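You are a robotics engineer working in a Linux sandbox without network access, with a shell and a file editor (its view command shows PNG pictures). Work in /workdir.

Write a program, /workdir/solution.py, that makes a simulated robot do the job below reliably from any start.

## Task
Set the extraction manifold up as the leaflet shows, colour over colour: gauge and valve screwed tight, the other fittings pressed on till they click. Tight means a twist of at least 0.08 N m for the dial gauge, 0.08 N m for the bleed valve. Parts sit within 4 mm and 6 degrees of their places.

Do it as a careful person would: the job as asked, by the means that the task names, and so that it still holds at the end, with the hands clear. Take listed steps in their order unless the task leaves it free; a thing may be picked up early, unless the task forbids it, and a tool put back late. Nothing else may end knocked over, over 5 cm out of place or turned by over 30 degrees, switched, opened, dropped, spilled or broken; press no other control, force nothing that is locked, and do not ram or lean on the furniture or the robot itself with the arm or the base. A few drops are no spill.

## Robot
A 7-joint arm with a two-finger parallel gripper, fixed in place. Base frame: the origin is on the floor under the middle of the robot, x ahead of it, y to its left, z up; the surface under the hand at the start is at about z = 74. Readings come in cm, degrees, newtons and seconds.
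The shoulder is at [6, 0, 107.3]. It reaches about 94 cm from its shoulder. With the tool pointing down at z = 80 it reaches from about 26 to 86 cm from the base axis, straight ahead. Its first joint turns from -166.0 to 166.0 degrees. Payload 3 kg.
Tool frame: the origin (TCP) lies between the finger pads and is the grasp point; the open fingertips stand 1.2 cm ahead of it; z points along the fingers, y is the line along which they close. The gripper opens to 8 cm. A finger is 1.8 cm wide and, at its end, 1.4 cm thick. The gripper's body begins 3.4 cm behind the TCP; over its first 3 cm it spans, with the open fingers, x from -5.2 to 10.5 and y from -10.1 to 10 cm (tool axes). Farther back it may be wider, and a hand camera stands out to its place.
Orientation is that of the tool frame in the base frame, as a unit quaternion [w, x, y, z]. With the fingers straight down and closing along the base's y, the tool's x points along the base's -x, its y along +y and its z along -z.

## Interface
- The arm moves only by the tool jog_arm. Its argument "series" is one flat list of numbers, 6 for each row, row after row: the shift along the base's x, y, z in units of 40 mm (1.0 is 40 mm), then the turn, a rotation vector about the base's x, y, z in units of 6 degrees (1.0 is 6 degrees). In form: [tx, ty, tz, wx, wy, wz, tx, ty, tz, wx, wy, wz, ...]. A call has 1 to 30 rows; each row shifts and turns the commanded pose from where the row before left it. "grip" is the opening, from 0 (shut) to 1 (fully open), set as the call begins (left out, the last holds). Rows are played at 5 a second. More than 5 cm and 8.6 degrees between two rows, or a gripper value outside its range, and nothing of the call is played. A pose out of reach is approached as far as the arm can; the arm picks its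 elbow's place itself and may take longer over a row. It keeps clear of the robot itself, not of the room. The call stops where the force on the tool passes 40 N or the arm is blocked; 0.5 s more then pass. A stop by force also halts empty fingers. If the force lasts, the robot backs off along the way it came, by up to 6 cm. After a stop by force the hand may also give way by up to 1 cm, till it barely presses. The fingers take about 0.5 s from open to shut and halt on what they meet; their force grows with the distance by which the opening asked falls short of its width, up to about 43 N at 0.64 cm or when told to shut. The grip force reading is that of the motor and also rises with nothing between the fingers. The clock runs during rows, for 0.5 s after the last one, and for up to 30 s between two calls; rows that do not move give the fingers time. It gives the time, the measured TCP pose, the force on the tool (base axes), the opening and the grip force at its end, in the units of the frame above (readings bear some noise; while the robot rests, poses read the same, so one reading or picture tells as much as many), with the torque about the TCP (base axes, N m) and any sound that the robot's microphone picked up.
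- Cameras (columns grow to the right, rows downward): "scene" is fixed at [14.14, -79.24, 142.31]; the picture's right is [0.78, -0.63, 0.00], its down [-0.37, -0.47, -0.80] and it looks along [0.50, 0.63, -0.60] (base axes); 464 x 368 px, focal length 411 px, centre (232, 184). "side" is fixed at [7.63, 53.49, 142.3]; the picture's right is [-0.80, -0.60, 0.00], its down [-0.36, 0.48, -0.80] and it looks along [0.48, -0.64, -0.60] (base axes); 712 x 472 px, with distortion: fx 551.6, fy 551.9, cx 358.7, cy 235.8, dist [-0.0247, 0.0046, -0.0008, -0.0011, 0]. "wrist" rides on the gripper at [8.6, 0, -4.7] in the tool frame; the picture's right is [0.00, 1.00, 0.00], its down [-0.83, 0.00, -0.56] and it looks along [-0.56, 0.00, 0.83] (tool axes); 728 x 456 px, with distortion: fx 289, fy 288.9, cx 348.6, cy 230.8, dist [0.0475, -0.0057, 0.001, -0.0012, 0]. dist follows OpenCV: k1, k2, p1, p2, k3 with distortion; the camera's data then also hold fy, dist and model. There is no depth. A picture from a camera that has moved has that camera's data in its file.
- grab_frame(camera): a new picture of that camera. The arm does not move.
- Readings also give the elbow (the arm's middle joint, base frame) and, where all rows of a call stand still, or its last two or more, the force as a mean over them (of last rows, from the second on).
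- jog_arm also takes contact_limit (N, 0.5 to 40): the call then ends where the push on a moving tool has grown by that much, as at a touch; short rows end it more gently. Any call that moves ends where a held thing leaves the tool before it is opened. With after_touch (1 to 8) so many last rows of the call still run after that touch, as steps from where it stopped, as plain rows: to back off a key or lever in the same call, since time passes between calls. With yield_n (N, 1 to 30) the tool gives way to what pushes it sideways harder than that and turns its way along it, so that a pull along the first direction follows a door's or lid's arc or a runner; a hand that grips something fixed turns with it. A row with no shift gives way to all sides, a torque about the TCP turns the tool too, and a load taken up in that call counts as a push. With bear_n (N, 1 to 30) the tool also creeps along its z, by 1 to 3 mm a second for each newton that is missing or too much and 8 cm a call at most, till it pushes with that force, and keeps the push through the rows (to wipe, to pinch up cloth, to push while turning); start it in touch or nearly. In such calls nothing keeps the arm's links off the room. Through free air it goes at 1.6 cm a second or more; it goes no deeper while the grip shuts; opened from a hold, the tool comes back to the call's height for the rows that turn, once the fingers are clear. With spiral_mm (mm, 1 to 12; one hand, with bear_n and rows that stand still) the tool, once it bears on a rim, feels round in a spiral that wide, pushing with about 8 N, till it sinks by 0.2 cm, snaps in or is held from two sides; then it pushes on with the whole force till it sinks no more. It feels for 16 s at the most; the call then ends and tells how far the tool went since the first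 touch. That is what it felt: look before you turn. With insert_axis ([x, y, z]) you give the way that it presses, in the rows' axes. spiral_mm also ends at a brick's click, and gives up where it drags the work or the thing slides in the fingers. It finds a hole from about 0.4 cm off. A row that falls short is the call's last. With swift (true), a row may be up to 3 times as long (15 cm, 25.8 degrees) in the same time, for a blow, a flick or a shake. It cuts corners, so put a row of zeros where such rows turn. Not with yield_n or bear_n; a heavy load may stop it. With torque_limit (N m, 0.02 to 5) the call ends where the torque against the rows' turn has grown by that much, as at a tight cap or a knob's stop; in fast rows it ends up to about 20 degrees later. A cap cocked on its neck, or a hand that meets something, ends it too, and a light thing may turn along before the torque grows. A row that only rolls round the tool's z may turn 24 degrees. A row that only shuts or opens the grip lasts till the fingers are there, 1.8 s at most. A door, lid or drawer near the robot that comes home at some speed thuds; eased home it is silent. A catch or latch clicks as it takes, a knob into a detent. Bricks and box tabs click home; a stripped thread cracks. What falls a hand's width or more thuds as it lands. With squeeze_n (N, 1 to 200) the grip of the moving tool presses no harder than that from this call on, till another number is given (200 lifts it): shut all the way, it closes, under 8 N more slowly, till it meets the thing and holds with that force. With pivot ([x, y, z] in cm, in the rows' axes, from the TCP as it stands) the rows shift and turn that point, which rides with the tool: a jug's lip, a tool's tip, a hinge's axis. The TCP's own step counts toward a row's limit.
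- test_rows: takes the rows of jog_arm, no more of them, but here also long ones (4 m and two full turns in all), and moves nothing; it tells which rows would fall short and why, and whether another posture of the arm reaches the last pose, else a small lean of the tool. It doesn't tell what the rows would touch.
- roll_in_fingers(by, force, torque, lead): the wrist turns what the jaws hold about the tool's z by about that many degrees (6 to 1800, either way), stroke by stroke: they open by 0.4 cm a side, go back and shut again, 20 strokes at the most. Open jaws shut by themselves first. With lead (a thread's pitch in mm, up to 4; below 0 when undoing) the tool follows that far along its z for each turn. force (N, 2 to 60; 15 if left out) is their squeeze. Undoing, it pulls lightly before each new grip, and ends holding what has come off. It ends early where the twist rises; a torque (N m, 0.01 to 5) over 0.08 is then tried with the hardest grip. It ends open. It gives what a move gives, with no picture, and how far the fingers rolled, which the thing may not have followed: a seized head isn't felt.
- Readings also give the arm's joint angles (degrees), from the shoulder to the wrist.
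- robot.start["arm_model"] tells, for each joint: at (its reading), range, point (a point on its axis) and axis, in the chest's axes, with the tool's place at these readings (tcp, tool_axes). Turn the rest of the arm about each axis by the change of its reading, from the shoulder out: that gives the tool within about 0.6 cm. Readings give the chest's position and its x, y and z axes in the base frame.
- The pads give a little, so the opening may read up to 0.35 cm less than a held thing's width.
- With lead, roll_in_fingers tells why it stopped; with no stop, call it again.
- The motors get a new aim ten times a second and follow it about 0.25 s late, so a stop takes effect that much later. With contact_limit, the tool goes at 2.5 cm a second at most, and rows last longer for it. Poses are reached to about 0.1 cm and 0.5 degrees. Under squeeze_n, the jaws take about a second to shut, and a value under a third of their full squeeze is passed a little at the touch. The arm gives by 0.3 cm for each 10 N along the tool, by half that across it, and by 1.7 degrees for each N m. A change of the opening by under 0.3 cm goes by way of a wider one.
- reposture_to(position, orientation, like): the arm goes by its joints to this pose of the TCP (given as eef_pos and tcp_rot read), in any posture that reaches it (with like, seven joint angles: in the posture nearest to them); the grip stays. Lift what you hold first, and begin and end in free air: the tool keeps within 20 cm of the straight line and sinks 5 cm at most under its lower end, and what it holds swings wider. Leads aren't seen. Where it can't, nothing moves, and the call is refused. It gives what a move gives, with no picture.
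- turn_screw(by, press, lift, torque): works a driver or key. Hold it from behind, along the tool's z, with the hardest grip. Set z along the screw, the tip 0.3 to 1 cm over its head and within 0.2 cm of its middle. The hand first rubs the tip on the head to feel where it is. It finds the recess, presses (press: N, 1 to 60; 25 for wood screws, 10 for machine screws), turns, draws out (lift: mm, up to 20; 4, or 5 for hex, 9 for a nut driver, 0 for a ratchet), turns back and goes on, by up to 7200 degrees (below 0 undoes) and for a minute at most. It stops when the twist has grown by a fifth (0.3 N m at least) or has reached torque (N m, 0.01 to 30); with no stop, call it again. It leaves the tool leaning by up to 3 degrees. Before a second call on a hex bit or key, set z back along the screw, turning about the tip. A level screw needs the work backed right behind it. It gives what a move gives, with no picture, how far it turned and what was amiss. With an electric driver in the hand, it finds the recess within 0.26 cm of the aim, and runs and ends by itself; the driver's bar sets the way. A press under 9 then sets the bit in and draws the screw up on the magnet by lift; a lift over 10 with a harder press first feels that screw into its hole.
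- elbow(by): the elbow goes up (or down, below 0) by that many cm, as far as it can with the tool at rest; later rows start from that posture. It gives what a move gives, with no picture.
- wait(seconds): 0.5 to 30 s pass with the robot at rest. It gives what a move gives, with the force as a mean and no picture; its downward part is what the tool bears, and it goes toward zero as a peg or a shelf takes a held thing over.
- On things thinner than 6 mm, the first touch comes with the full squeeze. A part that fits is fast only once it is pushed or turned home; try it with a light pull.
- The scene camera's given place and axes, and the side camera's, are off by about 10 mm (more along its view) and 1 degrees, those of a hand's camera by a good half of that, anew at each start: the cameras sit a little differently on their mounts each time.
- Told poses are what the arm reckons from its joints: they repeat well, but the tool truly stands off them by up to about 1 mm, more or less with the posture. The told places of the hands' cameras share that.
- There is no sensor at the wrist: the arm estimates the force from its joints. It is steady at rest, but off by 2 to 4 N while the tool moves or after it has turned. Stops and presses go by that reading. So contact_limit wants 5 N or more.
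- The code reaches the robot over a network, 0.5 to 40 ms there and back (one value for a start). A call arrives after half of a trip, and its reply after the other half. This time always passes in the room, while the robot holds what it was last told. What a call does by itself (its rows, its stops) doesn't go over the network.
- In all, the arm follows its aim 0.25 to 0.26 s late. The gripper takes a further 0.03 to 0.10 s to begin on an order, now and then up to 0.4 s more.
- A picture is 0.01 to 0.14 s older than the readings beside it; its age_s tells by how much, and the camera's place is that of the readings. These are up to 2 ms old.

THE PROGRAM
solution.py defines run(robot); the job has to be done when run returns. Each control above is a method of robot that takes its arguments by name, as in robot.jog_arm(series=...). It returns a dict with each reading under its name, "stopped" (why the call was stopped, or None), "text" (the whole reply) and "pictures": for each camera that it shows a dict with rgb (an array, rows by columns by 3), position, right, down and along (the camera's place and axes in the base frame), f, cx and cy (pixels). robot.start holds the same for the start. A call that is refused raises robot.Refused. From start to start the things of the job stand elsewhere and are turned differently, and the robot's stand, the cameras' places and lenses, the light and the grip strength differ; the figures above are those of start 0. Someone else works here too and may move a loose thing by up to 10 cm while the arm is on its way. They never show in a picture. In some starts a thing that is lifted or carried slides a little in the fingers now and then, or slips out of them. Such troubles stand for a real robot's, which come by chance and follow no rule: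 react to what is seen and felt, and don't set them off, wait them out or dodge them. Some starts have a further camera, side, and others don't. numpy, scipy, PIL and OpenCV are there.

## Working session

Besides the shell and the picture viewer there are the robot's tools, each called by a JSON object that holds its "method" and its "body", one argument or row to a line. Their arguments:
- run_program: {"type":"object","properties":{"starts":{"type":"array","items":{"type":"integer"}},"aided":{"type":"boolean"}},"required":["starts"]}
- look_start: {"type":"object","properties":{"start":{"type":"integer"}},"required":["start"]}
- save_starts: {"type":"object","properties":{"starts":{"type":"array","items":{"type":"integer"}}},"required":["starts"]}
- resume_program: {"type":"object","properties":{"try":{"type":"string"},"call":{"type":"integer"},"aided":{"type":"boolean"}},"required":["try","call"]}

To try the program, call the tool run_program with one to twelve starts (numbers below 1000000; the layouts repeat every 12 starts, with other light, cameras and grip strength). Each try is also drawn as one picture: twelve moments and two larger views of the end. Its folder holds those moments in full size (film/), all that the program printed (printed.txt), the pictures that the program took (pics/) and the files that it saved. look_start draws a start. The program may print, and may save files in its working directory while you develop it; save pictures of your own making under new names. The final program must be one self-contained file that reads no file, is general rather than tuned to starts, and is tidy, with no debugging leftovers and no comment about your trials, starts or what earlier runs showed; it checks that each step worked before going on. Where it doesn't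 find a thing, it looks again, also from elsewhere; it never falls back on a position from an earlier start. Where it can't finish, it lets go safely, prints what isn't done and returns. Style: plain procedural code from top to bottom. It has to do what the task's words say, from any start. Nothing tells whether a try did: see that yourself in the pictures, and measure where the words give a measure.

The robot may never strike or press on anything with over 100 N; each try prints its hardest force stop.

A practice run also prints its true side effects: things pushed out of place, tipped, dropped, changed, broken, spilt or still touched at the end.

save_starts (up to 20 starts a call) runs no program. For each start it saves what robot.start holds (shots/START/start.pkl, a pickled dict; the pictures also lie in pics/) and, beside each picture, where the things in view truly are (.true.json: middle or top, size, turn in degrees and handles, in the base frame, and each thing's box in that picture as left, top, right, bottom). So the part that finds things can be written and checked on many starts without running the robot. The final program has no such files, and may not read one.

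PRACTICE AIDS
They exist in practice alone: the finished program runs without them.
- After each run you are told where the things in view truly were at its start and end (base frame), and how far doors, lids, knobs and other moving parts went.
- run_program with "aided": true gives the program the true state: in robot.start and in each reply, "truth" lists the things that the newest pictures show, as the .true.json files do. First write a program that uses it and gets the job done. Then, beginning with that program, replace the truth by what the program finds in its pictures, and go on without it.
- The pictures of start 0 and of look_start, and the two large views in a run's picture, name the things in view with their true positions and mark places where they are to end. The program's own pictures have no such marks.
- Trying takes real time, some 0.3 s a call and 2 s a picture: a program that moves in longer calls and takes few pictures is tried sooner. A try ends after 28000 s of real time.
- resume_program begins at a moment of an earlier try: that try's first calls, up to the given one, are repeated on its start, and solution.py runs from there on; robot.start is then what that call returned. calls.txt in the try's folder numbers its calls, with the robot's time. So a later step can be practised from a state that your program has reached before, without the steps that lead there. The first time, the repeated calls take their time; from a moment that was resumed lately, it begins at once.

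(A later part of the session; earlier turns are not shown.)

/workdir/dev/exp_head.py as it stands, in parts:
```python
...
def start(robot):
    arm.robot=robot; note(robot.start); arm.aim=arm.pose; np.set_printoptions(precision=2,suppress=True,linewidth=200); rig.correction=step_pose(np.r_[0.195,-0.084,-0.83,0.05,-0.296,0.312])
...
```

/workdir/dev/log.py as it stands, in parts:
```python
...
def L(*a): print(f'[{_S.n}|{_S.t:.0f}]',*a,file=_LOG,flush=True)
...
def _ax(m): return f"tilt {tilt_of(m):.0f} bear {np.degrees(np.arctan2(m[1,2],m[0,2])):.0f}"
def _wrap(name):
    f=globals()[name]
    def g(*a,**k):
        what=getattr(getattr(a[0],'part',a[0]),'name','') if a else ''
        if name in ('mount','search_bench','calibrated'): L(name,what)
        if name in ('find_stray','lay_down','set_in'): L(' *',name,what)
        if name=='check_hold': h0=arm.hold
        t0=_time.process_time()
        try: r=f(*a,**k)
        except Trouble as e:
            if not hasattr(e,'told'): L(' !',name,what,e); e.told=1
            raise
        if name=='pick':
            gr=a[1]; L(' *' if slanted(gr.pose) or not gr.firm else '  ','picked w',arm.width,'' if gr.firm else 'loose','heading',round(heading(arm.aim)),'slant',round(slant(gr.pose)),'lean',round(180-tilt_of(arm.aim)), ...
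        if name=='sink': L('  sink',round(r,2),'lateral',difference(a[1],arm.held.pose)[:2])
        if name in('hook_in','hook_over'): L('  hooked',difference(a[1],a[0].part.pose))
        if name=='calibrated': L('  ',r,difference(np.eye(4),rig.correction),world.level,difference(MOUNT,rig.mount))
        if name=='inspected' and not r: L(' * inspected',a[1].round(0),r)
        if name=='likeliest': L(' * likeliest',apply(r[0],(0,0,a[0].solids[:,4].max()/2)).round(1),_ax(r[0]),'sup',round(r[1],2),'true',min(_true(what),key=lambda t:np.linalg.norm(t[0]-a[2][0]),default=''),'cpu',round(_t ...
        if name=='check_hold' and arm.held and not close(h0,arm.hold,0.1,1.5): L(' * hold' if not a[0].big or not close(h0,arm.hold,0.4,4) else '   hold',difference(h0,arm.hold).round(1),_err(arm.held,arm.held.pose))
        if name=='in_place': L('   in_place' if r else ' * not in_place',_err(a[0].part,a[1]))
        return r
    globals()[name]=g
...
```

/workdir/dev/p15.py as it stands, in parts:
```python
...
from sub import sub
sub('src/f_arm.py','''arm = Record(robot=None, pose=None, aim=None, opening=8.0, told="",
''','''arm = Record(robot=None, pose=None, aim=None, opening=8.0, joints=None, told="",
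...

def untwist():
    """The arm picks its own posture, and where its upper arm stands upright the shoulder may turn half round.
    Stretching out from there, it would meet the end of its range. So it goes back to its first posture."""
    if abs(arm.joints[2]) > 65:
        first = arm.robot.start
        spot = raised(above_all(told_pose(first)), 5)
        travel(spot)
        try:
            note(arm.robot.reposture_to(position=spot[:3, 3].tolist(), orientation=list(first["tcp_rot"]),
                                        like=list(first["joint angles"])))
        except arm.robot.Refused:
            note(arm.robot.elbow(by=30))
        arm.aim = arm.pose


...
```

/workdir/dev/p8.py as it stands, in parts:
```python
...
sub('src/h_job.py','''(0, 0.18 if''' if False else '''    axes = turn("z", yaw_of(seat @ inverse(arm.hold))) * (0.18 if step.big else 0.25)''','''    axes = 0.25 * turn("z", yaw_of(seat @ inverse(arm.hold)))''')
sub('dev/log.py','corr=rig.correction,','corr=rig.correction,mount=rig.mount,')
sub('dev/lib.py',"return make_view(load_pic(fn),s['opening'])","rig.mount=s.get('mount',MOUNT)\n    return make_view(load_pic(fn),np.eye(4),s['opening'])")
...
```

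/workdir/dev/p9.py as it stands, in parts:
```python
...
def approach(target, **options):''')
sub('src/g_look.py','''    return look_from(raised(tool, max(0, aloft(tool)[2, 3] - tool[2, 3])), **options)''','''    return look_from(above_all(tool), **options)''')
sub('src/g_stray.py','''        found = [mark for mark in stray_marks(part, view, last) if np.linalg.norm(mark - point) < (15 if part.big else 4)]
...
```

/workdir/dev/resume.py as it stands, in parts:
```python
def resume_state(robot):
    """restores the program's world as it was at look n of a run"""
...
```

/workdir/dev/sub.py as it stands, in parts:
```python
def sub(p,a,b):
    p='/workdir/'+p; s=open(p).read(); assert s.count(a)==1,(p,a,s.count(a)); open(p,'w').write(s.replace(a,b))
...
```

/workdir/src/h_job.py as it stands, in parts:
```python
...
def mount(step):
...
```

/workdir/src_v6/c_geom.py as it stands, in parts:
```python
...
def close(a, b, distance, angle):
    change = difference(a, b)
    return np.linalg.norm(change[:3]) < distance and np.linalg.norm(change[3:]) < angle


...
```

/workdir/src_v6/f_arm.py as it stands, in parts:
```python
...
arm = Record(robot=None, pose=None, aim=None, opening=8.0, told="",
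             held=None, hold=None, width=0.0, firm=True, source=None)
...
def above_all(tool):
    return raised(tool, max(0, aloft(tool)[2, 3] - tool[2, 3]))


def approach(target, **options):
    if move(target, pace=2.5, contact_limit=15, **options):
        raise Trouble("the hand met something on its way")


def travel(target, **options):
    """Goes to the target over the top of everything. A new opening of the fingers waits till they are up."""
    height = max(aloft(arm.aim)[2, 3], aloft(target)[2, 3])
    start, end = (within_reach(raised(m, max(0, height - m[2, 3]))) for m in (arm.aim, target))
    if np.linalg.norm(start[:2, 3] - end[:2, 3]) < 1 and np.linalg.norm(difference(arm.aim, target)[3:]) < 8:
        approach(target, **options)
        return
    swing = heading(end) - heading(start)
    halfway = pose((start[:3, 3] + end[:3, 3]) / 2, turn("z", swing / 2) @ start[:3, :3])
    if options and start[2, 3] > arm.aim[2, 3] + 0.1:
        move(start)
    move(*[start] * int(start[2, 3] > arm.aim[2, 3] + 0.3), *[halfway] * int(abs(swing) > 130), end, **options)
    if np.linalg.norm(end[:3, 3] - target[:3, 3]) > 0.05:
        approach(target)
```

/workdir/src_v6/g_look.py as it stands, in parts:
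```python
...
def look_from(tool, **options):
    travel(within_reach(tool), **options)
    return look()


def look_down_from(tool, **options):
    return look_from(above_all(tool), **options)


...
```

```bash
cd /workdir && cat >> dev/p15.py <<'EOF'
sub('src/f_arm.py','''    if abs(arm.joints[2]) > 65:
''','''    if abs(arm.joints[2]) > 65 and arm.held is None:
''')
sub('src/f_arm.py','''    if np.linalg.norm(end[:3, 3] - target[:3, 3]) > 0.05:
''','''    if not close(arm.aim, end, 1, 5):  # a row that falls short ends the call
        approach(end)
    if np.linalg.norm(end[:3, 3] - target[:3, 3]) > 0.05:
''')
sub('src/g_look.py','''    return look_from(above_all(tool), **options)
''','''    untwist()
    return look_from(above_all(tool), **options)
''')
sub('dev/log.py',"""def _wrap(name):""","""_untwist=untwist
def untwist():
    j=arm.joints; _untwist()
    if j is not arm.joints: L(' * untwist',j[:3],'->',arm.joints[:3])
def _wrap(name):""")
EOF
python3 dev/p15.py; cat > dev/x.py <<'EOF'

def run(robot):
    St,T=resume_state(robot)
    robot.start.update({'eef_pos':[40.97,-0.84,106.62],'tcp_rot':[0.0,-0.001,1.0,0.0],'joint angles':[-0.6,-35.6,-0.8,153.2,-0.5,62.4,-1.0]})
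    arm.robot.start=robot.start
    for n in 'blue tube','yellow tube','gasket': mount(St[n])
EOF
grep -n "mount blue tube" runs/053_start2005/log.txt; python3 dev/embed.py 053_start2005 86; dev/mk.sh dev/log.py dev/state.py dev/resume.py dev/x.py
```

```text
65:[85|133] mount blue tubeTraceback (most recent call last):
  File "/workdir/dev/embed.py", line 7, in <module>
    s=S[n]; s.pop('truth'); open('/workdir/dev/state.py','w').write("\nimport base64,zlib\n_N=%d\n_STATE=_pk.loads(zlib.decompress(base64.b64decode(%r)))\n"%(n,base64.b64encode(zlib.compress(pickle.dumps(s)))))
      ~^^^
KeyError: 86
```

```bash
cd /workdir && ls && wc -l src/*.py && cat dev/mk.sh && cat src/f_arm.py
```

```text
dev
o.png
pics
runs
shots
solution.py
src
src_v1
src_v2
src_v3
src_v4
src_v5
src_v6
start0
v
   15 src/a_head.py
   85 src/b_models.py
  115 src/c_geom.py
  215 src/d_fit.py
   98 src/e_search.py
  191 src/f_arm.py
  196 src/g_look.py
  276 src/g_stray.py
  581 src/h_job.py
 1772 total
#!/bin/bash
cd /workdir; cat src/*.py "$@" > solution.py
# ---------------------------------------------------------------- moving the arm

SHOULDER = np.array([6.0, 0.0, 107.3])
REST = [[0.0] * 6]
arm = Record(robot=None, pose=None, aim=None, opening=8.0, joints=None, told="",
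             held=None, hold=None, width=0.0, firm=True, source=None)
world = Record(things=[], level=74.0)


class Trouble(Exception):
    """A step did not go as it should."""


def told_pose(reply):
    w, x, y, z = reply["tcp_rot"]
    return pose(reply["eef_pos"], Rotation.from_quat([x, y, z, w]).as_matrix())


def note(reply):
    arm.pose, arm.opening, arm.joints = told_pose(reply), reply["grip_width"], reply["joint angles"]
    arm.told += reply.get("text", "")
    if arm.held:
        arm.held.pose = arm.pose @ arm.hold
    return reply


def rows_between(a, b, pace):
    shift = b[:3, 3] - a[:3, 3]
    twist = Rotation.from_matrix(b[:3, :3] @ a[:3, :3].T).as_rotvec(degrees=True)
    n = int(max(1, np.ceil(np.linalg.norm(shift) / pace), np.ceil(np.linalg.norm(twist) / 7)))
    return [[*shift / 4 / n, *twist / 6 / n]] * n


def move(*targets, pace=4.0, **options):
    """Moves the tool through the poses, pace cm a row. Tells whether a contact limit ended the move."""
    rows = sum((rows_between(a, b, pace) + REST for a, b in zip((arm.aim,) + targets, targets)), [])
    stopped = None
    while rows and not stopped:
        stopped = note(arm.robot.jog_arm(series=np.ravel(rows[:30]).tolist(), **options))["stopped"]
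        rows = rows[30:]
    lag = difference(targets[-1], arm.pose)
    if stopped or np.linalg.norm(lag[:3]) > 1:
        arm.aim = arm.pose
    else:
        arm.aim = targets[-1] @ step_pose(lag * (0 if "contact_limit" in options else 0.3))
    if arm.held and arm.opening < 0.5:  # the search for it begins below the hand and where it came from
        part, arm.held = arm.held, None
        part.near, (part.base, part.pose) = np.r_[part.pose[:2, 3], world.level], arm.source
        raise Trouble(f"the {part.name} slipped out of the fingers")
    if stopped and "contact_limit" not in options:
        raise Trouble(f"the arm was {stopped}")
    return bool(stopped)


def set_fingers(opening, squeeze=200):
    note(arm.robot.jog_arm(series=REST[0] * 2, grip=opening / 8, squeeze_n=squeeze))


def hand_pose(point, yaw=0, lean=0):
    """A tool pose in a thing's frame. At yaw 0 the camera is at the thing's front and the fingers close
    along its length; lean lowers the camera's side."""
    return pose(point, turn("z", 90 + yaw) @ turn("y", -lean) @ DOWN)


def heading(tool):
    """The hand's turn about the vertical; 0 with its camera toward the robot."""
    turned = np.arctan2(-tool[0, 1], tool[1, 1]) - np.arctan2(tool[1, 3], tool[0, 3])
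    return wrap(np.degrees(turned) - 45) + 45


def wrist_of(tool):
    """The point where the axes of the wrist meet."""
    inward = np.cross((-tool[1, 3], tool[0, 3], 0), tool[:3, 2])
    return tool[:3, 3] - 20.7 * tool[:3, 2] + 8.8 * inward / np.linalg.norm(inward)


def overreach(tool):
    """By how much the wrist would be too far from the shoulder."""
    return np.linalg.norm(wrist_of(tool) - SHOULDER) - 70.8


def within_reach(tool):
    """The pose, drawn toward the robot as far as need be."""
    while overreach(tool) > 0 and np.hypot(*tool[:2, 3]) > 40:
        tool = pose(np.r_[-0.5 * tool[:2, 3] / np.hypot(*tool[:2, 3]), 0]) @ tool
    return tool


def block(x, y, z, step):
    axes = [np.linspace(low, high, int(np.ceil((high - low) / step)) + 1) for low, high in (x, y, z)]
    return np.stack(np.meshgrid(*axes), -1).reshape(-1, 3)


HAND = np.vstack([block((-5.2, 3.4), (-10.1, 10.1), (-11, -3.4), 1.1), block((3.4, 10.6), (-3, 3), (-11, -3.4), 1.1),
                  block((-7, 7), (-7, 7), (-27, -11), 3.5)])


def finger_points(opening):
    half = opening / 2
    finger = np.vstack([block((-0.9, 0.9), (half, half + 1.4), (0, 1.2), 0.45),
                        block((-1, 1), (half, half + 1.7), (-1, -0.4), 0.5),
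                        block((-1.1, 1.1), (half + 0.3, half + 2.6), (-3.4, -1.6), 0.6)])
    return np.vstack([finger, finger * (1, -1, 1)])


def gap(points, things):
    """The smallest distance from the points to one of the things."""
    least = 30
    for thing in things:
        p, s = apply(inverse(thing.pose), points)[:, None], thing.solids
        size = np.max(np.hypot(abs(s[:, 1]) + s[:, 5], abs(s[:, 2]) + s[:, 6]) + s[:, 4])
        p = p[np.linalg.norm(p[:, 0], axis=1) < size + least]
        if len(p):
            dx, dy = abs(p[..., 0] - s[:, 1]), abs(p[..., 1] - s[:, 2])
            side = np.where(s[:, 0] == 1, np.hypot(dx, dy) - s[:, 5], np.maximum(dx - s[:, 5], dy - s[:, 6]))
            least = min(least, np.maximum(side, np.maximum(s[:, 3] - p[..., 2], p[..., 2] - s[:, 4])).min())
    return least


def others(*left_out):
    return [thing for thing in world.things if thing.pose is not None and all(thing is not x for x in left_out)]


def clearance(points, part):
    """The smallest distance from the points to the bench or to anything on it but the part."""
    return min(points[:, 2].min() - world.level, gap(points, others(part)))


def room_at(tool, opening, part):
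    """How much room there is to spare with the tool at this pose: below 0 it is too tight or too far."""
    if not -130 < heading(tool) < 215:
        return -20
    reach = -max(overreach(tool), overreach(raised(tool, 9)))
    if reach < -0.5:
        return 3 * reach
    return min(3 * reach, clearance(apply(tool, HAND), part) - 0.8, clearance(wrist_of(tool)[None], part) - 8,
               clearance(apply(tool, finger_points(opening)), part))


def aloft(tool):
    """The pose at the height where the hand and what it holds pass over everything on the bench."""
    points = np.vstack([HAND, finger_points(8)])
    if arm.held:
        points = np.vstack([points, *corners_of(make_thing("load", arm.held.solids, arm.hold))])
    tops = [corners_of(thing)[..., 2].max() for thing in others(arm.held) if thing.name != "leaflet"]
    top = max(tops + [world.level + 11.5])
    return raised(tool, top + 2.5 - apply(tool, points)[:, 2].min())


def above_all(tool):
    return raised(tool, max(0, aloft(tool)[2, 3] - tool[2, 3]))


def approach(target, **options):
    if move(target, pace=2.5, contact_limit=15, **options):
        raise Trouble("the hand met something on its way")


def travel(target, **options):
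    """Goes to the target over the top of everything. A new opening of the fingers waits till they are up."""
    height = max(aloft(arm.aim)[2, 3], aloft(target)[2, 3])
    start, end = (within_reach(raised(m, max(0, height - m[2, 3]))) for m in (arm.aim, target))
    if np.linalg.norm(start[:2, 3] - end[:2, 3]) < 1 and np.linalg.norm(difference(arm.aim, target)[3:]) < 8:
        approach(target, **options)
        return
    swing = heading(end) - heading(start)
    halfway = pose((start[:3, 3] + end[:3, 3]) / 2, turn("z", swing / 2) @ start[:3, :3])
    if options and start[2, 3] > arm.aim[2, 3] + 0.1:
        move(start)
    move(*[start] * int(start[2, 3] > arm.aim[2, 3] + 0.3), *[halfway] * int(abs(swing) > 130), end, **options)
    if not close(arm.aim, end, 1, 5):  # a row that falls short ends the call
        approach(end)
    if np.linalg.norm(end[:3, 3] - target[:3, 3]) > 0.05:
        approach(target)


def untwist():
    """The arm picks its own posture, and where its upper arm stands upright the shoulder may turn half round.
    Stretching out from there, it would meet the end of its range. So it goes back to its first posture."""
    if abs(arm.joints[2]) > 65 and arm.held is None:
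        first = arm.robot.start
        spot = raised(above_all(told_pose(first)), 5)
        travel(spot)
        try:
            note(arm.robot.reposture_to(position=spot[:3, 3].tolist(), orientation=list(first["tcp_rot"]),
                                        like=list(first["joint angles"])))
        except arm.robot.Refused:
            note(arm.robot.elbow(by=30))
        arm.aim = arm.pose
```

```bash
cd /workdir && cat src/g_look.py src/g_stray.py
```

```text
# ---------------------------------------------------------------- finding things

ON_BENCH = (1, 1, 0.1, 0.15, 0.15, 4)
IN_SLOT = (0.3, 0.3, 0.05, 2, 2, 3)
BORNE_OUT, FAINT = 0.45, 0.2
OUTLOOKS = [pose((x, y, z), DOWN) for x, y, z in
            ((46, -24, 105), (62, -24, 105), (60, 12, 105), (40, 6, 104), (34, -34, 104), (48, -6, 112))]


def look():
    picture = arm.robot.grab_frame(camera="wrist")["pictures"]["wrist"]
    view = make_view(picture, arm.pose, arm.opening)
    if arm.held:
        arm.held.pose = tool_of(view) @ arm.hold
    return view


def look_from(tool, **options):
    travel(within_reach(tool), **options)
    return look()


def look_down_from(tool, **options):
    untwist()
    return look_from(above_all(tool), **options)


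def riders(thing):
    """Everything that rests on or in the thing, directly or not."""
    direct = [other for other in world.things if other.base is thing]
    return direct + [rider for other in direct for rider in riders(other)]


def base_of(thing):
    return base_of(thing.base) if thing.base else thing


def put(thing, where):
    """Gives the thing a new pose; what rests on it goes along."""
    shift = where if thing.pose is None else where @ inverse(thing.pose)
    for rider in riders(thing):
        rider.pose = where @ rider.slot if rider.pose is None else shift @ rider.pose
    thing.pose = where


def contents(thing):
    """The parts that stand in a tray or stand: they say more about its place than its own grey edges."""
    return riders(thing) if thing.name in ("tray", "stand") else []


def solids_of(thing):
    if thing.name == "gasket" and thing.base is None and thing is not arm.held:
        return np.array(LYING_GASKET)  # its lower edges are lost in its shadow
    if thing.astray and not thing.big:
        return bare(thing, None).solids
    rows = [thing.solids]
    for part in contents(thing):
        rows.append(part.solids + np.r_[0, part.slot[:3, 3], part.slot[2, 3], 0, 0, 0, 0])
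        if part.name.endswith("cartridge"):  # it leans in its hole
            rows[-1][:, 8] = 0
    return np.vstack(rows)


def colour_share(part, view, where):
    """How much the picture shows the part's colour, if the part were at this pose."""
    _, x, y, z0, z1, radius, _, paint, _ = next(s for s in part.solids if PAINTS[int(s[7])] in COLOURS)
    points = block((x - radius / 2, x + radius / 2), (y - radius / 2, y + radius / 2), (z0, z1), 0.3)
    return sample(likeness(view, PAINTS[int(paint)]), pixels_of(view, apply(where, points))[None]).mean()


def sort_by_colour(thing, view, where):
    """Reads from the picture which colour stands in which slot of a tray or stand at this pose."""
    for kind in ("stopcock", "tube", "cartridge"):
        parts = [part for part in contents(thing) if part.name.endswith(kind)]
        slots = [part.slot for part in parts]
        shares = [colour_share(part, view, where @ slot) for part in parts for slot in slots]
        shares = np.reshape(shares, (len(parts), len(parts))) + 0.1 * np.eye(len(parts))
        for i, j in zip(*linear_sum_assignment(-shares)):
            if i != j:
                parts[i].slot, parts[i].pose = slots[j], None if thing.pose is None else thing.pose @ slots[j]


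def fitted(thing, view, where, slack=None, reaches=(10, 6, 4, 3, 2)):
    """The thing's pose near where, as the picture shows it, and how well the picture bears that out."""
    trial = make_thing(thing.name, solids_of(thing), where, thing.slack if slack is None else slack)
    groups = fit([trial], [view], others(thing, *contents(thing)), reaches)
    return trial.pose, support_of(groups[0]) if groups else 0


def seen(thing, view, slack=None, least=BORNE_OUT):
    """Tells whether the picture shows the thing about where it is expected, and refines its pose."""
    where, support = fitted(thing, view, thing.pose, slack)
    if support > BORNE_OUT:
        put(thing, where)
    return support > least


def candidates(thing, view):
    """The places in the picture where the thing may stand, facing the robot more or less, the likeliest first."""
    camera = camera_of(view)
    ahead = camera[:2, 3] + 22 * camera[:2, 2] / max(np.linalg.norm(camera[:2, 2]), 0.3)
    area = np.maximum(ahead - 36, (24, -60)), np.minimum(ahead + 36, (100, 45))
    level = world.level if thing.base is None else thing.pose[2, 3]
    mask = uncovered(view, [fingers_in(view)] + others(base_of(thing), *riders(base_of(thing))))
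    solids = solids_of(thing).copy()
    if contents(thing):
        solids[np.isin(solids[:, 7], [PAINTS.index(c) for c in COLOURS]), 7] = PAINTS.index("colour")
    marks = marks_of([make_thing(thing.name, solids, thing.lean)])
    found = search(view, marks, level, area, range(-165, -14, 3), mask)
    found = [where @ thing.lean for score, where in found if score > 0.2]
    return [where for where in found if sample(mask, pixels_of(view, apply(where, solids[:, 1:4]))[None]).mean() > 0.75]


def spotted(thing, view):
    """Searches the whole picture for the thing. What it rests on is taken to have moved with it."""
    fits, places = [], candidates(thing, view)
    if contents(thing):  # the rows look much the same when shifted by one slot
        places += [where @ pose((shift, 0, 0)) for where in places[:1] for shift in (-4.4, 4.4)]
    for where in places:
        sort_by_colour(thing, view, where)
        fits.append(fitted(thing, view, where))
    if not contents(thing):  # edges alone may take a shadow for a side
        fits = [result for result in fits if result[1] > BORNE_OUT + 0.1][:1]
    where, support = max(fits, key=lambda result: result[1], default=(None, 0))
    if support > BORNE_OUT + 0.1:
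        base = base_of(thing)
        sort_by_colour(thing, view, where)
        put(base, where if base is thing else where @ inverse(thing.pose) @ base.pose)
    return support > BORNE_OUT + 0.1


def views_round(point):
    """Pictures of the bench from one place after another, beginning near the point."""
    for outlook in sorted(OUTLOOKS, key=lambda m: np.linalg.norm(m[:2, 3] + (12, 0) - point[:2])):
        yield look_down_from(outlook)


def search_bench(thing):
    for view in views_round(OUTLOOKS[0][:2, 3] + (12, 0) if thing.pose is None else thing.pose[:3, 3]):
        if spotted(thing, view):
            return view
    raise Trouble(f"the {thing.name} is nowhere to be seen")


def stays(thing, view):
    """Finds a big thing anew, from elsewhere if need be. Tells whether it is still where it was."""
    before = thing.pose
    if not (seen(thing, view) or spotted(thing, view)):
        search_bench(thing)
    return close(before, thing.pose, 0.8, 4)


def aimed_at(point, yaw, lean, distance):
    """The tool pose, in a thing's frame, from which the camera looks at this point."""
    camera = hand_pose((0, 0, 0), yaw, lean) @ MOUNT
    return hand_pose(np.subtract(point, camera[:3, 3] + distance * camera[:3, 2]), yaw, lean)


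def calibrated(lid):
    """Finds where the camera really sits on the hand, from pictures of the lid taken from several sides."""
    rig.correction, lid.slack = np.eye(4), (2, 2, 2, 2, 2, 4)
    views = [search_bench(lid)]
    start = lid.pose = flat_pose(*lid.pose[:2, 3], world.level, yaw_of(lid.pose))
    lid.slack = (2, 2, 0.5, 0.3, 0.3, 4)
    fit([lid], views, reaches=(16, 10, 6, 3), calibrate=True)
    for yaw, lean, distance in ((0, 0, 26), (-55, 12, 23), (0, 22, 25), (55, -5, 21), (100, -20, 21), (90, 15, 23)):
        view = look_from(start @ aimed_at((0, -1, 3.8), yaw, lean, distance))
        where, support = fitted(lid, view, lid.pose, (1, 1, 1, 1, 1, 2), (16, 10, 6, 3, 2))
        if support < BORNE_OUT:
            return False
        view.offset = inverse(camera_of(view)) @ lid.pose @ inverse(where) @ camera_of(view)
        views.append(view)
        fit([lid], views, reaches=(3, 2), calibrate=True)
    if any(np.linalg.norm(view.offset[:3, 3]) > 0.15 for view in views):
        return False
    rig.mount = MOUNT @ step_pose(np.mean([difference(MOUNT, view.mount) for view in views], 0))
    lid.slack, world.level = ON_BENCH, lid.pose[2, 3]
    return True


def survey(lid):
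    """Calibrates the camera and finds everything that stands on the bench."""
    if not any(calibrated(lid) for _ in range(3)):
        raise Trouble("the camera could not be calibrated")
    for outlook in OUTLOOKS[1:4] + OUTLOOKS:
        missing = [thing for thing in world.things if thing.pose is None and thing.base is None]
        if not missing:
            return
        view = look_from(outlook)
        for thing in missing:
            spotted(thing, view)
    missing = [thing.name for thing in world.things if thing.pose is None and thing.base is None]
    if missing:
        raise Trouble(f"not found: {', '.join(missing)}")


# ---------------------------------------------------------------- finding a part that has fallen

ASTRAY = (0.15, 0.15, 0.15, 3, 3, 3)
OUTSKIRTS = [pose((40, -50, 106), turn("z", -50) @ DOWN), pose((44, 38, 106), turn("z", 40) @ DOWN)]
ALIKE = dict(brass={"yellow", "label"}, yellow={"brass", "label"}, black={"shade"})


def bare(part, where, slack=ASTRAY):
    """The part as it shows when nothing holds it: a small one with all its edges. Glass glints like steel."""
    if part.big:
        return make_thing(part.name, part.solids, where, slack)
    solids = part.solids[~np.isin(part.solids[:, 7], [PAINTS.index("shade"), PAINTS.index("vague")])]
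    glass = solids[:, 7] == PAINTS.index("glass")
    solids[glass, 5:7] -= 0.02
    solids[glass, 7], solids[:, 8] = PAINTS.index("steel"), 1
    return make_thing(part.name, solids, where, slack)


def skin_of(part):
    """Points all over the part, in its own frame."""
    points = []
    for is_rod, x, y, z0, z1, hx, hy, _, _ in bare(part, None).solids:
        angles = np.radians(range(0, 360, 30))
        ring = np.c_[np.cos(angles), np.sin(angles)] if is_rod else np.array(CORNERS)
        points += [(x + i * hx, y + j * hy, z) for i, j in ring for z in np.linspace(z0, z1, int((z1 - z0) / 0.4) + 2)]
    return np.array(points)


def marked_middle(part):
    """The middle and the size of what bears the part's mark."""
    s = part.solids[part.solids[:, 7] == PAINTS.index(part.marks[0])]
    areas = np.maximum((s[:, 5] + s[:, 6]) * (s[:, 4] - s[:, 3]), 2 * s[:, 5] * s[:, 6])
    return np.average(np.c_[s[:, 1:3], s[:, 3:5].mean(1)], 0, areas), areas.sum()


def behind(part, view, rays):
    """How far the rays go till they meet the fingers, the bench or anything but the part, and what paint that has."""
    eye = camera_of(view)[:3, 3]
    depth, paints, _ = cast([fingers_in(view)] + others(part), eye, rays)
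    return np.minimum(depth, (world.level - eye[2]) / np.minimum(rays[:, 2], -1e-3)), paints


def mark_likeness(part, view, paint):
    """Black, white and steel also stand out from what lies round them, which a soft shadow or sheen does not."""
    grey = np.clip(view.image.mean(2) + 10, 1, 255)
    ratio = grey / (np.median(grey) if part.big else cv2.medianBlur(grey.astype(np.uint8), 151))
    if paint == "white" and part.big:  # some of its faces are always in the shade
        return ramp(ratio, 1.03, 1.25)
    if paint == "steel":
        return 0.5 * likeness(view, paint) + 0.5 * (ramp(ratio, 1.05, 1.25) + ramp(ratio, 0.75, 0.6))
    return likeness(view, paint) * dict(black=ramp(ratio, 0.78, 0.48), white=ramp(ratio, 1.1, 1.4)).get(paint, 1)


def stray_marks(part, view, last):
    """Points where the picture shows the paints that mark the part, and nothing else that is known has them.
    The part's outline near its last pose counts as a mark too."""
    leaflet = [thing for thing in others() if thing.name == "leaflet"]
    marked = np.zeros(view.image.shape[:2], np.uint8)
    for paint in part.marks:
        free = uncovered(view, others(part), ALIKE.get(paint, set()) | {paint})
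        free = cv2.erode(free * uncovered(view, leaflet + [fingers_in(view)]), np.ones((3, 3)))
        marked[mark_likeness(part, view, paint) * free > 0.55] = 1
    points, eye, (middle, area) = [], camera_of(view)[:3, 3], marked_middle(part)
    thin, apart = (np.ones((max(2, round(size * view.focal[0] / (eye[2] - world.level))),) * 2)
                   for size in (min(0.75, 0.25 * np.sqrt(area)), 0.9))
    marked = cv2.morphologyEx(cv2.morphologyEx(marked, cv2.MORPH_CLOSE, np.ones((3, 3))), cv2.MORPH_OPEN, thin)
    count, labels = cv2.connectedComponents(cv2.dilate(marked, apart))
    for label in range(1, count):
        pixels = np.argwhere((labels == label) & (marked > 0))[:, ::-1]
        ray = rays_of(view, pixels.mean(0))
        depth = behind(part, view, ray)[0][0] - 0.8
        point, scale = eye + ray[0] * depth, depth / view.focal[0]
        share, extent = len(pixels) * scale ** 2 / area, np.linalg.norm(pixels.std(0)) * scale
        fitting = 0.12 < share < (9 if part.big else 4) and (5 < extent < 16 if area > 30 else extent < 2.2)
        if fitting and 5 < depth < 70 and point[0] > 25 and np.hypot(*point[:2]) < 100:
            points.append(point)
    where, support = fitted(part, view, last, ASTRAY)
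    if support > 0.35 and all(np.linalg.norm(point - apply(where, middle)) > 2.5 for point in points):
        points.append(apply(where, middle))
    return points


def patch_of(part, view, point):
    """The rays round the point, how far each goes, and how much its pixel looks like each paint of the part.
    A pixel says nothing for a paint that the thing behind it has too."""
    eye = camera_of(view)[:3, 3]
    size = 1 + np.linalg.norm(corners_of(bare(part, np.eye(4))) - marked_middle(part)[0], axis=2).max()
    steps = np.linspace(-size, size, 90) * view.focal[0] / np.linalg.norm(point - eye)
    pixels = pixels_of(view, point) + np.stack(np.meshgrid(steps, steps), -1)
    rays, looks = rays_of(view, pixels), np.zeros((len(PAINTS), 90 * 90))
    depth, background = behind(part, view, rays)
    for paint in np.unique(bare(part, None).solids[:, 7]).astype(int):
        like = sample(mark_likeness(part, view, PAINTS[paint]), pixels).ravel()
        full = np.median(np.r_[like[like > 0.25], 1]) if PAINTS[paint] in COLOURS else 0.8
        looks[paint] = np.minimum(like / full - 0.5, 0.7 * (background != paint))
    marked = looks[[PAINTS.index(paint) for paint in part.marks]].max(0) > 0
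    return Record(eye=eye, rays=rays, depth=depth, looks=looks * (size / 45) ** 2, marked=marked)


def agreement(thing, patches):
    """By how much the area that the thing would cover looks like it."""
    total = 0
    for patch in patches:
        depth, paint, _ = cast([thing], patch.eye, patch.rays)
        covered = np.flatnonzero(depth < patch.depth)
        total += patch.looks[paint[covered], covered].sum()
    return total


def marked_by(part, where, patch):
    """Which rays of the patch would meet the part's mark, if the part were at this pose."""
    depth, paint, _ = cast([bare(part, where)], patch.eye, patch.rays)
    telling = patch.looks[paint, np.arange(len(paint))] != 0
    return (depth < patch.depth) & np.isin(paint, [PAINTS.index(mark) for mark in part.marks]) & telling


def fills_outline(part, view, where):
    """Tells whether the part's mark shows all over the area where it is expected, and hardly anywhere beside it.
    That holds even where its edges are lost in shadow."""
    patch = patch_of(part, view, apply(where, marked_middle(part)[0]))
    expected = marked_by(part, where, patch)
    return (expected & patch.marked).sum() > max(20, 0.85 * expected.sum(), 0.75 * patch.marked.sum())


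def centred(part, where, patches):
    """The pose, shifted till the part's mark would lie where the pictures show it."""
    normal, pull = 0.01 * np.eye(3), np.zeros(3)
    for patch in patches:
        expected = marked_by(part, where, patch)
        if expected.any() and patch.marked.any():
            ray = patch.rays[patch.marked].mean(0)
            normal += np.eye(3) - np.outer(ray, ray)
            pull += (ray - patch.rays[expected].mean(0)) * np.linalg.norm(where[:3, 3] - patch.eye)
    return pose(np.linalg.solve(normal, pull)) @ where


def unrest(part, where):
    """How far the part, at this pose, would be from resting on something on both sides of its middle.
    Only an upright part can be sunk in a hole."""
    skin = apply(where, skin_of(part))
    along = (skin - skin.mean(0))[:, :2] @ where[:2, 2]
    gaps = [clearance(skin[side * along > -0.4], part) for side in (-1, 1)]
    return max(*gaps, world.level - skin[:, 2].min(), -min(gaps) * (tilt_of(where) > 30))


def turnings(part, tilt):
    """The ways in which the part may lie at this tilt."""
    bearings = range(-90, 270, 360 if tilt % 180 == 0 else 45 if tilt == 20 else 15)
    if part.big:
        spins = range(0, 360, 10 if tilt == 0 else 15 if tilt == 20 else 30)
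    elif part.name.endswith("stopcock"):
        spins = range(0, 360, 15 if tilt % 180 == 0 else 45 if tilt == 20 else 180)
    else:
        spins = [0]
    return [turn("z", bearing) @ turn("y", tilt) @ turn("z", spin) for bearing, spin in product(bearings, spins)]


def likeliest(part, views, points):
    """The pose, turned any way, that suits the pictures best with the part's mark near one of the points,
    and its support."""
    patches, middle = [patch_of(part, view, points[0]) for view in views], marked_middle(part)[0]

    def merit(where):
        return agreement(bare(part, where), patches)

    guesses, results = [], []
    for tilt in (0, 20, 45, 68) if part.big else (0, 20, 45, 68, 90, 115, 140, 180):
        poses = [pose(point, rot) @ pose(-middle) for point, rot in product(points, turnings(part, tilt))]
        if not part.big:
            poses += [centred(part, where, patches) for where in poses[:len(poses) // len(points)]]
        guesses += sorted(poses, key=merit)[-3 if tilt == 90 or part.big else -2:]
    motions = np.diag([1, 1, 1, 6, 6, 6]) if part.big else 0.4 * np.eye(6)[:3]
    for where in guesses:
        for size, motion in product((2, 1, 1, 0.5, 0.5) if part.big else (1, 1, 0.5), motions):
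            steps = (pose(middle) @ step_pose(k * motion) @ pose(-middle) for k in (0, size, -size))
            where = max((where @ step for step in steps), key=merit)
        trial = bare(part, where, (0.3, 0.3, 0.3, 10, 10, 10))
        support = sum(map(support_of, fit([trial], views, others(part)))) / len(views)
        rating = merit(trial.pose) * (0.5 + support)
        results.append((rating if part.big else rating / (1 + (unrest(part, trial.pose) / 0.6) ** 2),
                        support, trial.pose))
    _, support, where = max(results, key=lambda result: result[0])
    return where, support


def lever_pose(part, view, spins, slides=(0,)):
    """The pose of a stopcock, turned about its axis, that suits the coloured areas of the picture best."""
    patch = patch_of(part, view, apply(part.pose, marked_middle(part)[0]))
    patch.looks[PAINTS.index("steel")] = 0

    def merit(where):
        return agreement(bare(part, where), [patch])

    where = max((part.pose @ flat_pose(0, 0, -slide, spin) for slide in slides for spin in spins), key=merit)
    sideways = camera_of(view)[:3, 0]
    for size in 1, 1, 0.5, 0.5, 0.25:
        where = max((where @ pose((0, 0, 0.15 * k)) for k in (0, size, -size)), key=merit)
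        where = max((pose(0.1 * k * sideways) @ where for k in (0, size, -size)), key=merit)
        where = max((spun(where, 8 * k) for k in (0, size, -size)), key=merit)
    return where


def viewpoints(part, point):
    """Tool poses all round from which the camera has the point in sight, each as near and as steep as there is
    room and reach."""
    tools, stances = [], ((38, -20),) if part.big else ((16, -10), (22, -15), (29, -20), (36, -20), (22, 12), (28, 20))
    for yaw in range(-210, 120, 30):
        for rank, (distance, lean) in enumerate(stances):
            tool = flat_pose(*point) @ aimed_at((0, 0, 0), yaw, lean, distance)
            eye = (tool @ MOUNT)[:3, 3]
            in_sight = cast(others(part), eye, (point - eye)[None] / distance)[0][0] > distance - 0.5
            if in_sight and room_at(tool, 8, part) > 1.5:
                tools.append((6.5 * rank + abs(heading(tool) - heading(arm.aim)) / 30, tool))
                break
    return [tool for _, tool in sorted(tools, key=lambda entry: entry[0])]


def identified(part, views, marks):
    """Tells whether two pictures show the part at their marks, and notes its pose."""
    rays = [rays_of(view, pixels_of(view, mark))[0] for view, mark in zip(views, marks)]
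    across = [np.eye(3) - np.outer(ray, ray) for ray in rays]
    crossing = np.linalg.solve(sum(across), sum(m @ mark for m, mark in zip(across, marks)))
    middle = np.mean(marks, 0)
    points = [crossing, middle] if 0.3 < crossing[2] - middle[2] < 8 else [middle]
    where, support = likeliest(part, views, [crossing] if part.big else points)
    if part.name == "gasket" and yaw_of(where) > 0:  # it is the same both ways round
        where = spun(where, 180)
    part.pose = where if support > 0.3 or all(fills_outline(part, view, where) for view in views) else None
    return part.pose is not None


def inspected(part, point, last):
    """Looks closely at a mark from two sides. Tells whether it is the part."""
    views, marks, tools = [], [], viewpoints(part, point)
    angles = [abs(wrap(heading(tool) - heading(tools[0]))) for tool in tools]
    aside = [tool for tool, angle in zip(tools, angles) if angle > max(50, min(75, max(angles) - 1))]
    for tool in tools[:1] + aside if aside else []:
        view = look_from(tool, grip=1)
        mark = min(stray_marks(part, view, last), key=lambda mark: np.linalg.norm(mark - point), default=None)
        if mark is not None and np.linalg.norm(mark - point) < (15 if part.big else 4):
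            views.append(view)
            marks.append(mark)
        if len(views) != 1:
            break
    return len(views) == 2 and identified(part, views, marks)


def leads(part, last, near):
    """Marks that may be the part: round the place where it was last, then all over the work area, and only then
    at the ends of the bench, where things stand that are no part of the job."""
    def nearest_first(view):
        return sorted(stray_marks(part, view, last), key=lambda mark: np.linalg.norm(mark - near))

    aims = (flat_pose(*near) @ aimed_at((0, 0, 0), yaw, -20, 34) for yaw in (-90, 0, -180))
    for view in chain((look_down_from(tool, grip=1) for tool in aims), views_round(near)):
        yield from [mark for mark in nearest_first(view) if -60 < mark[1] < 45 or np.linalg.norm(mark - near) < 5][:3]
    for outlook in sorted(OUTSKIRTS, key=lambda m: abs(m[1, 3] - near[1])):
        yield from nearest_first(look_down_from(outlook))[:4]


def find_stray(part):
    base, last, astray, tried = part.base, part.pose, part.astray, []
    near = np.r_[last[:2, 3], world.level] if part.near is None else part.near
    part.base, part.pose, part.astray, part.near = None, None, True, None
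    try:
        for point in leads(part, last, near):
            if sum(np.linalg.norm(point - other) < 2.5 for other in tried) < 2:
                tried.append(point)
                if inspected(part, point, last):
                    return
    finally:
        if part.pose is None:
            part.base, part.pose, part.astray = base, last, astray
    raise Trouble(f"the {part.name} is nowhere to be seen")
```

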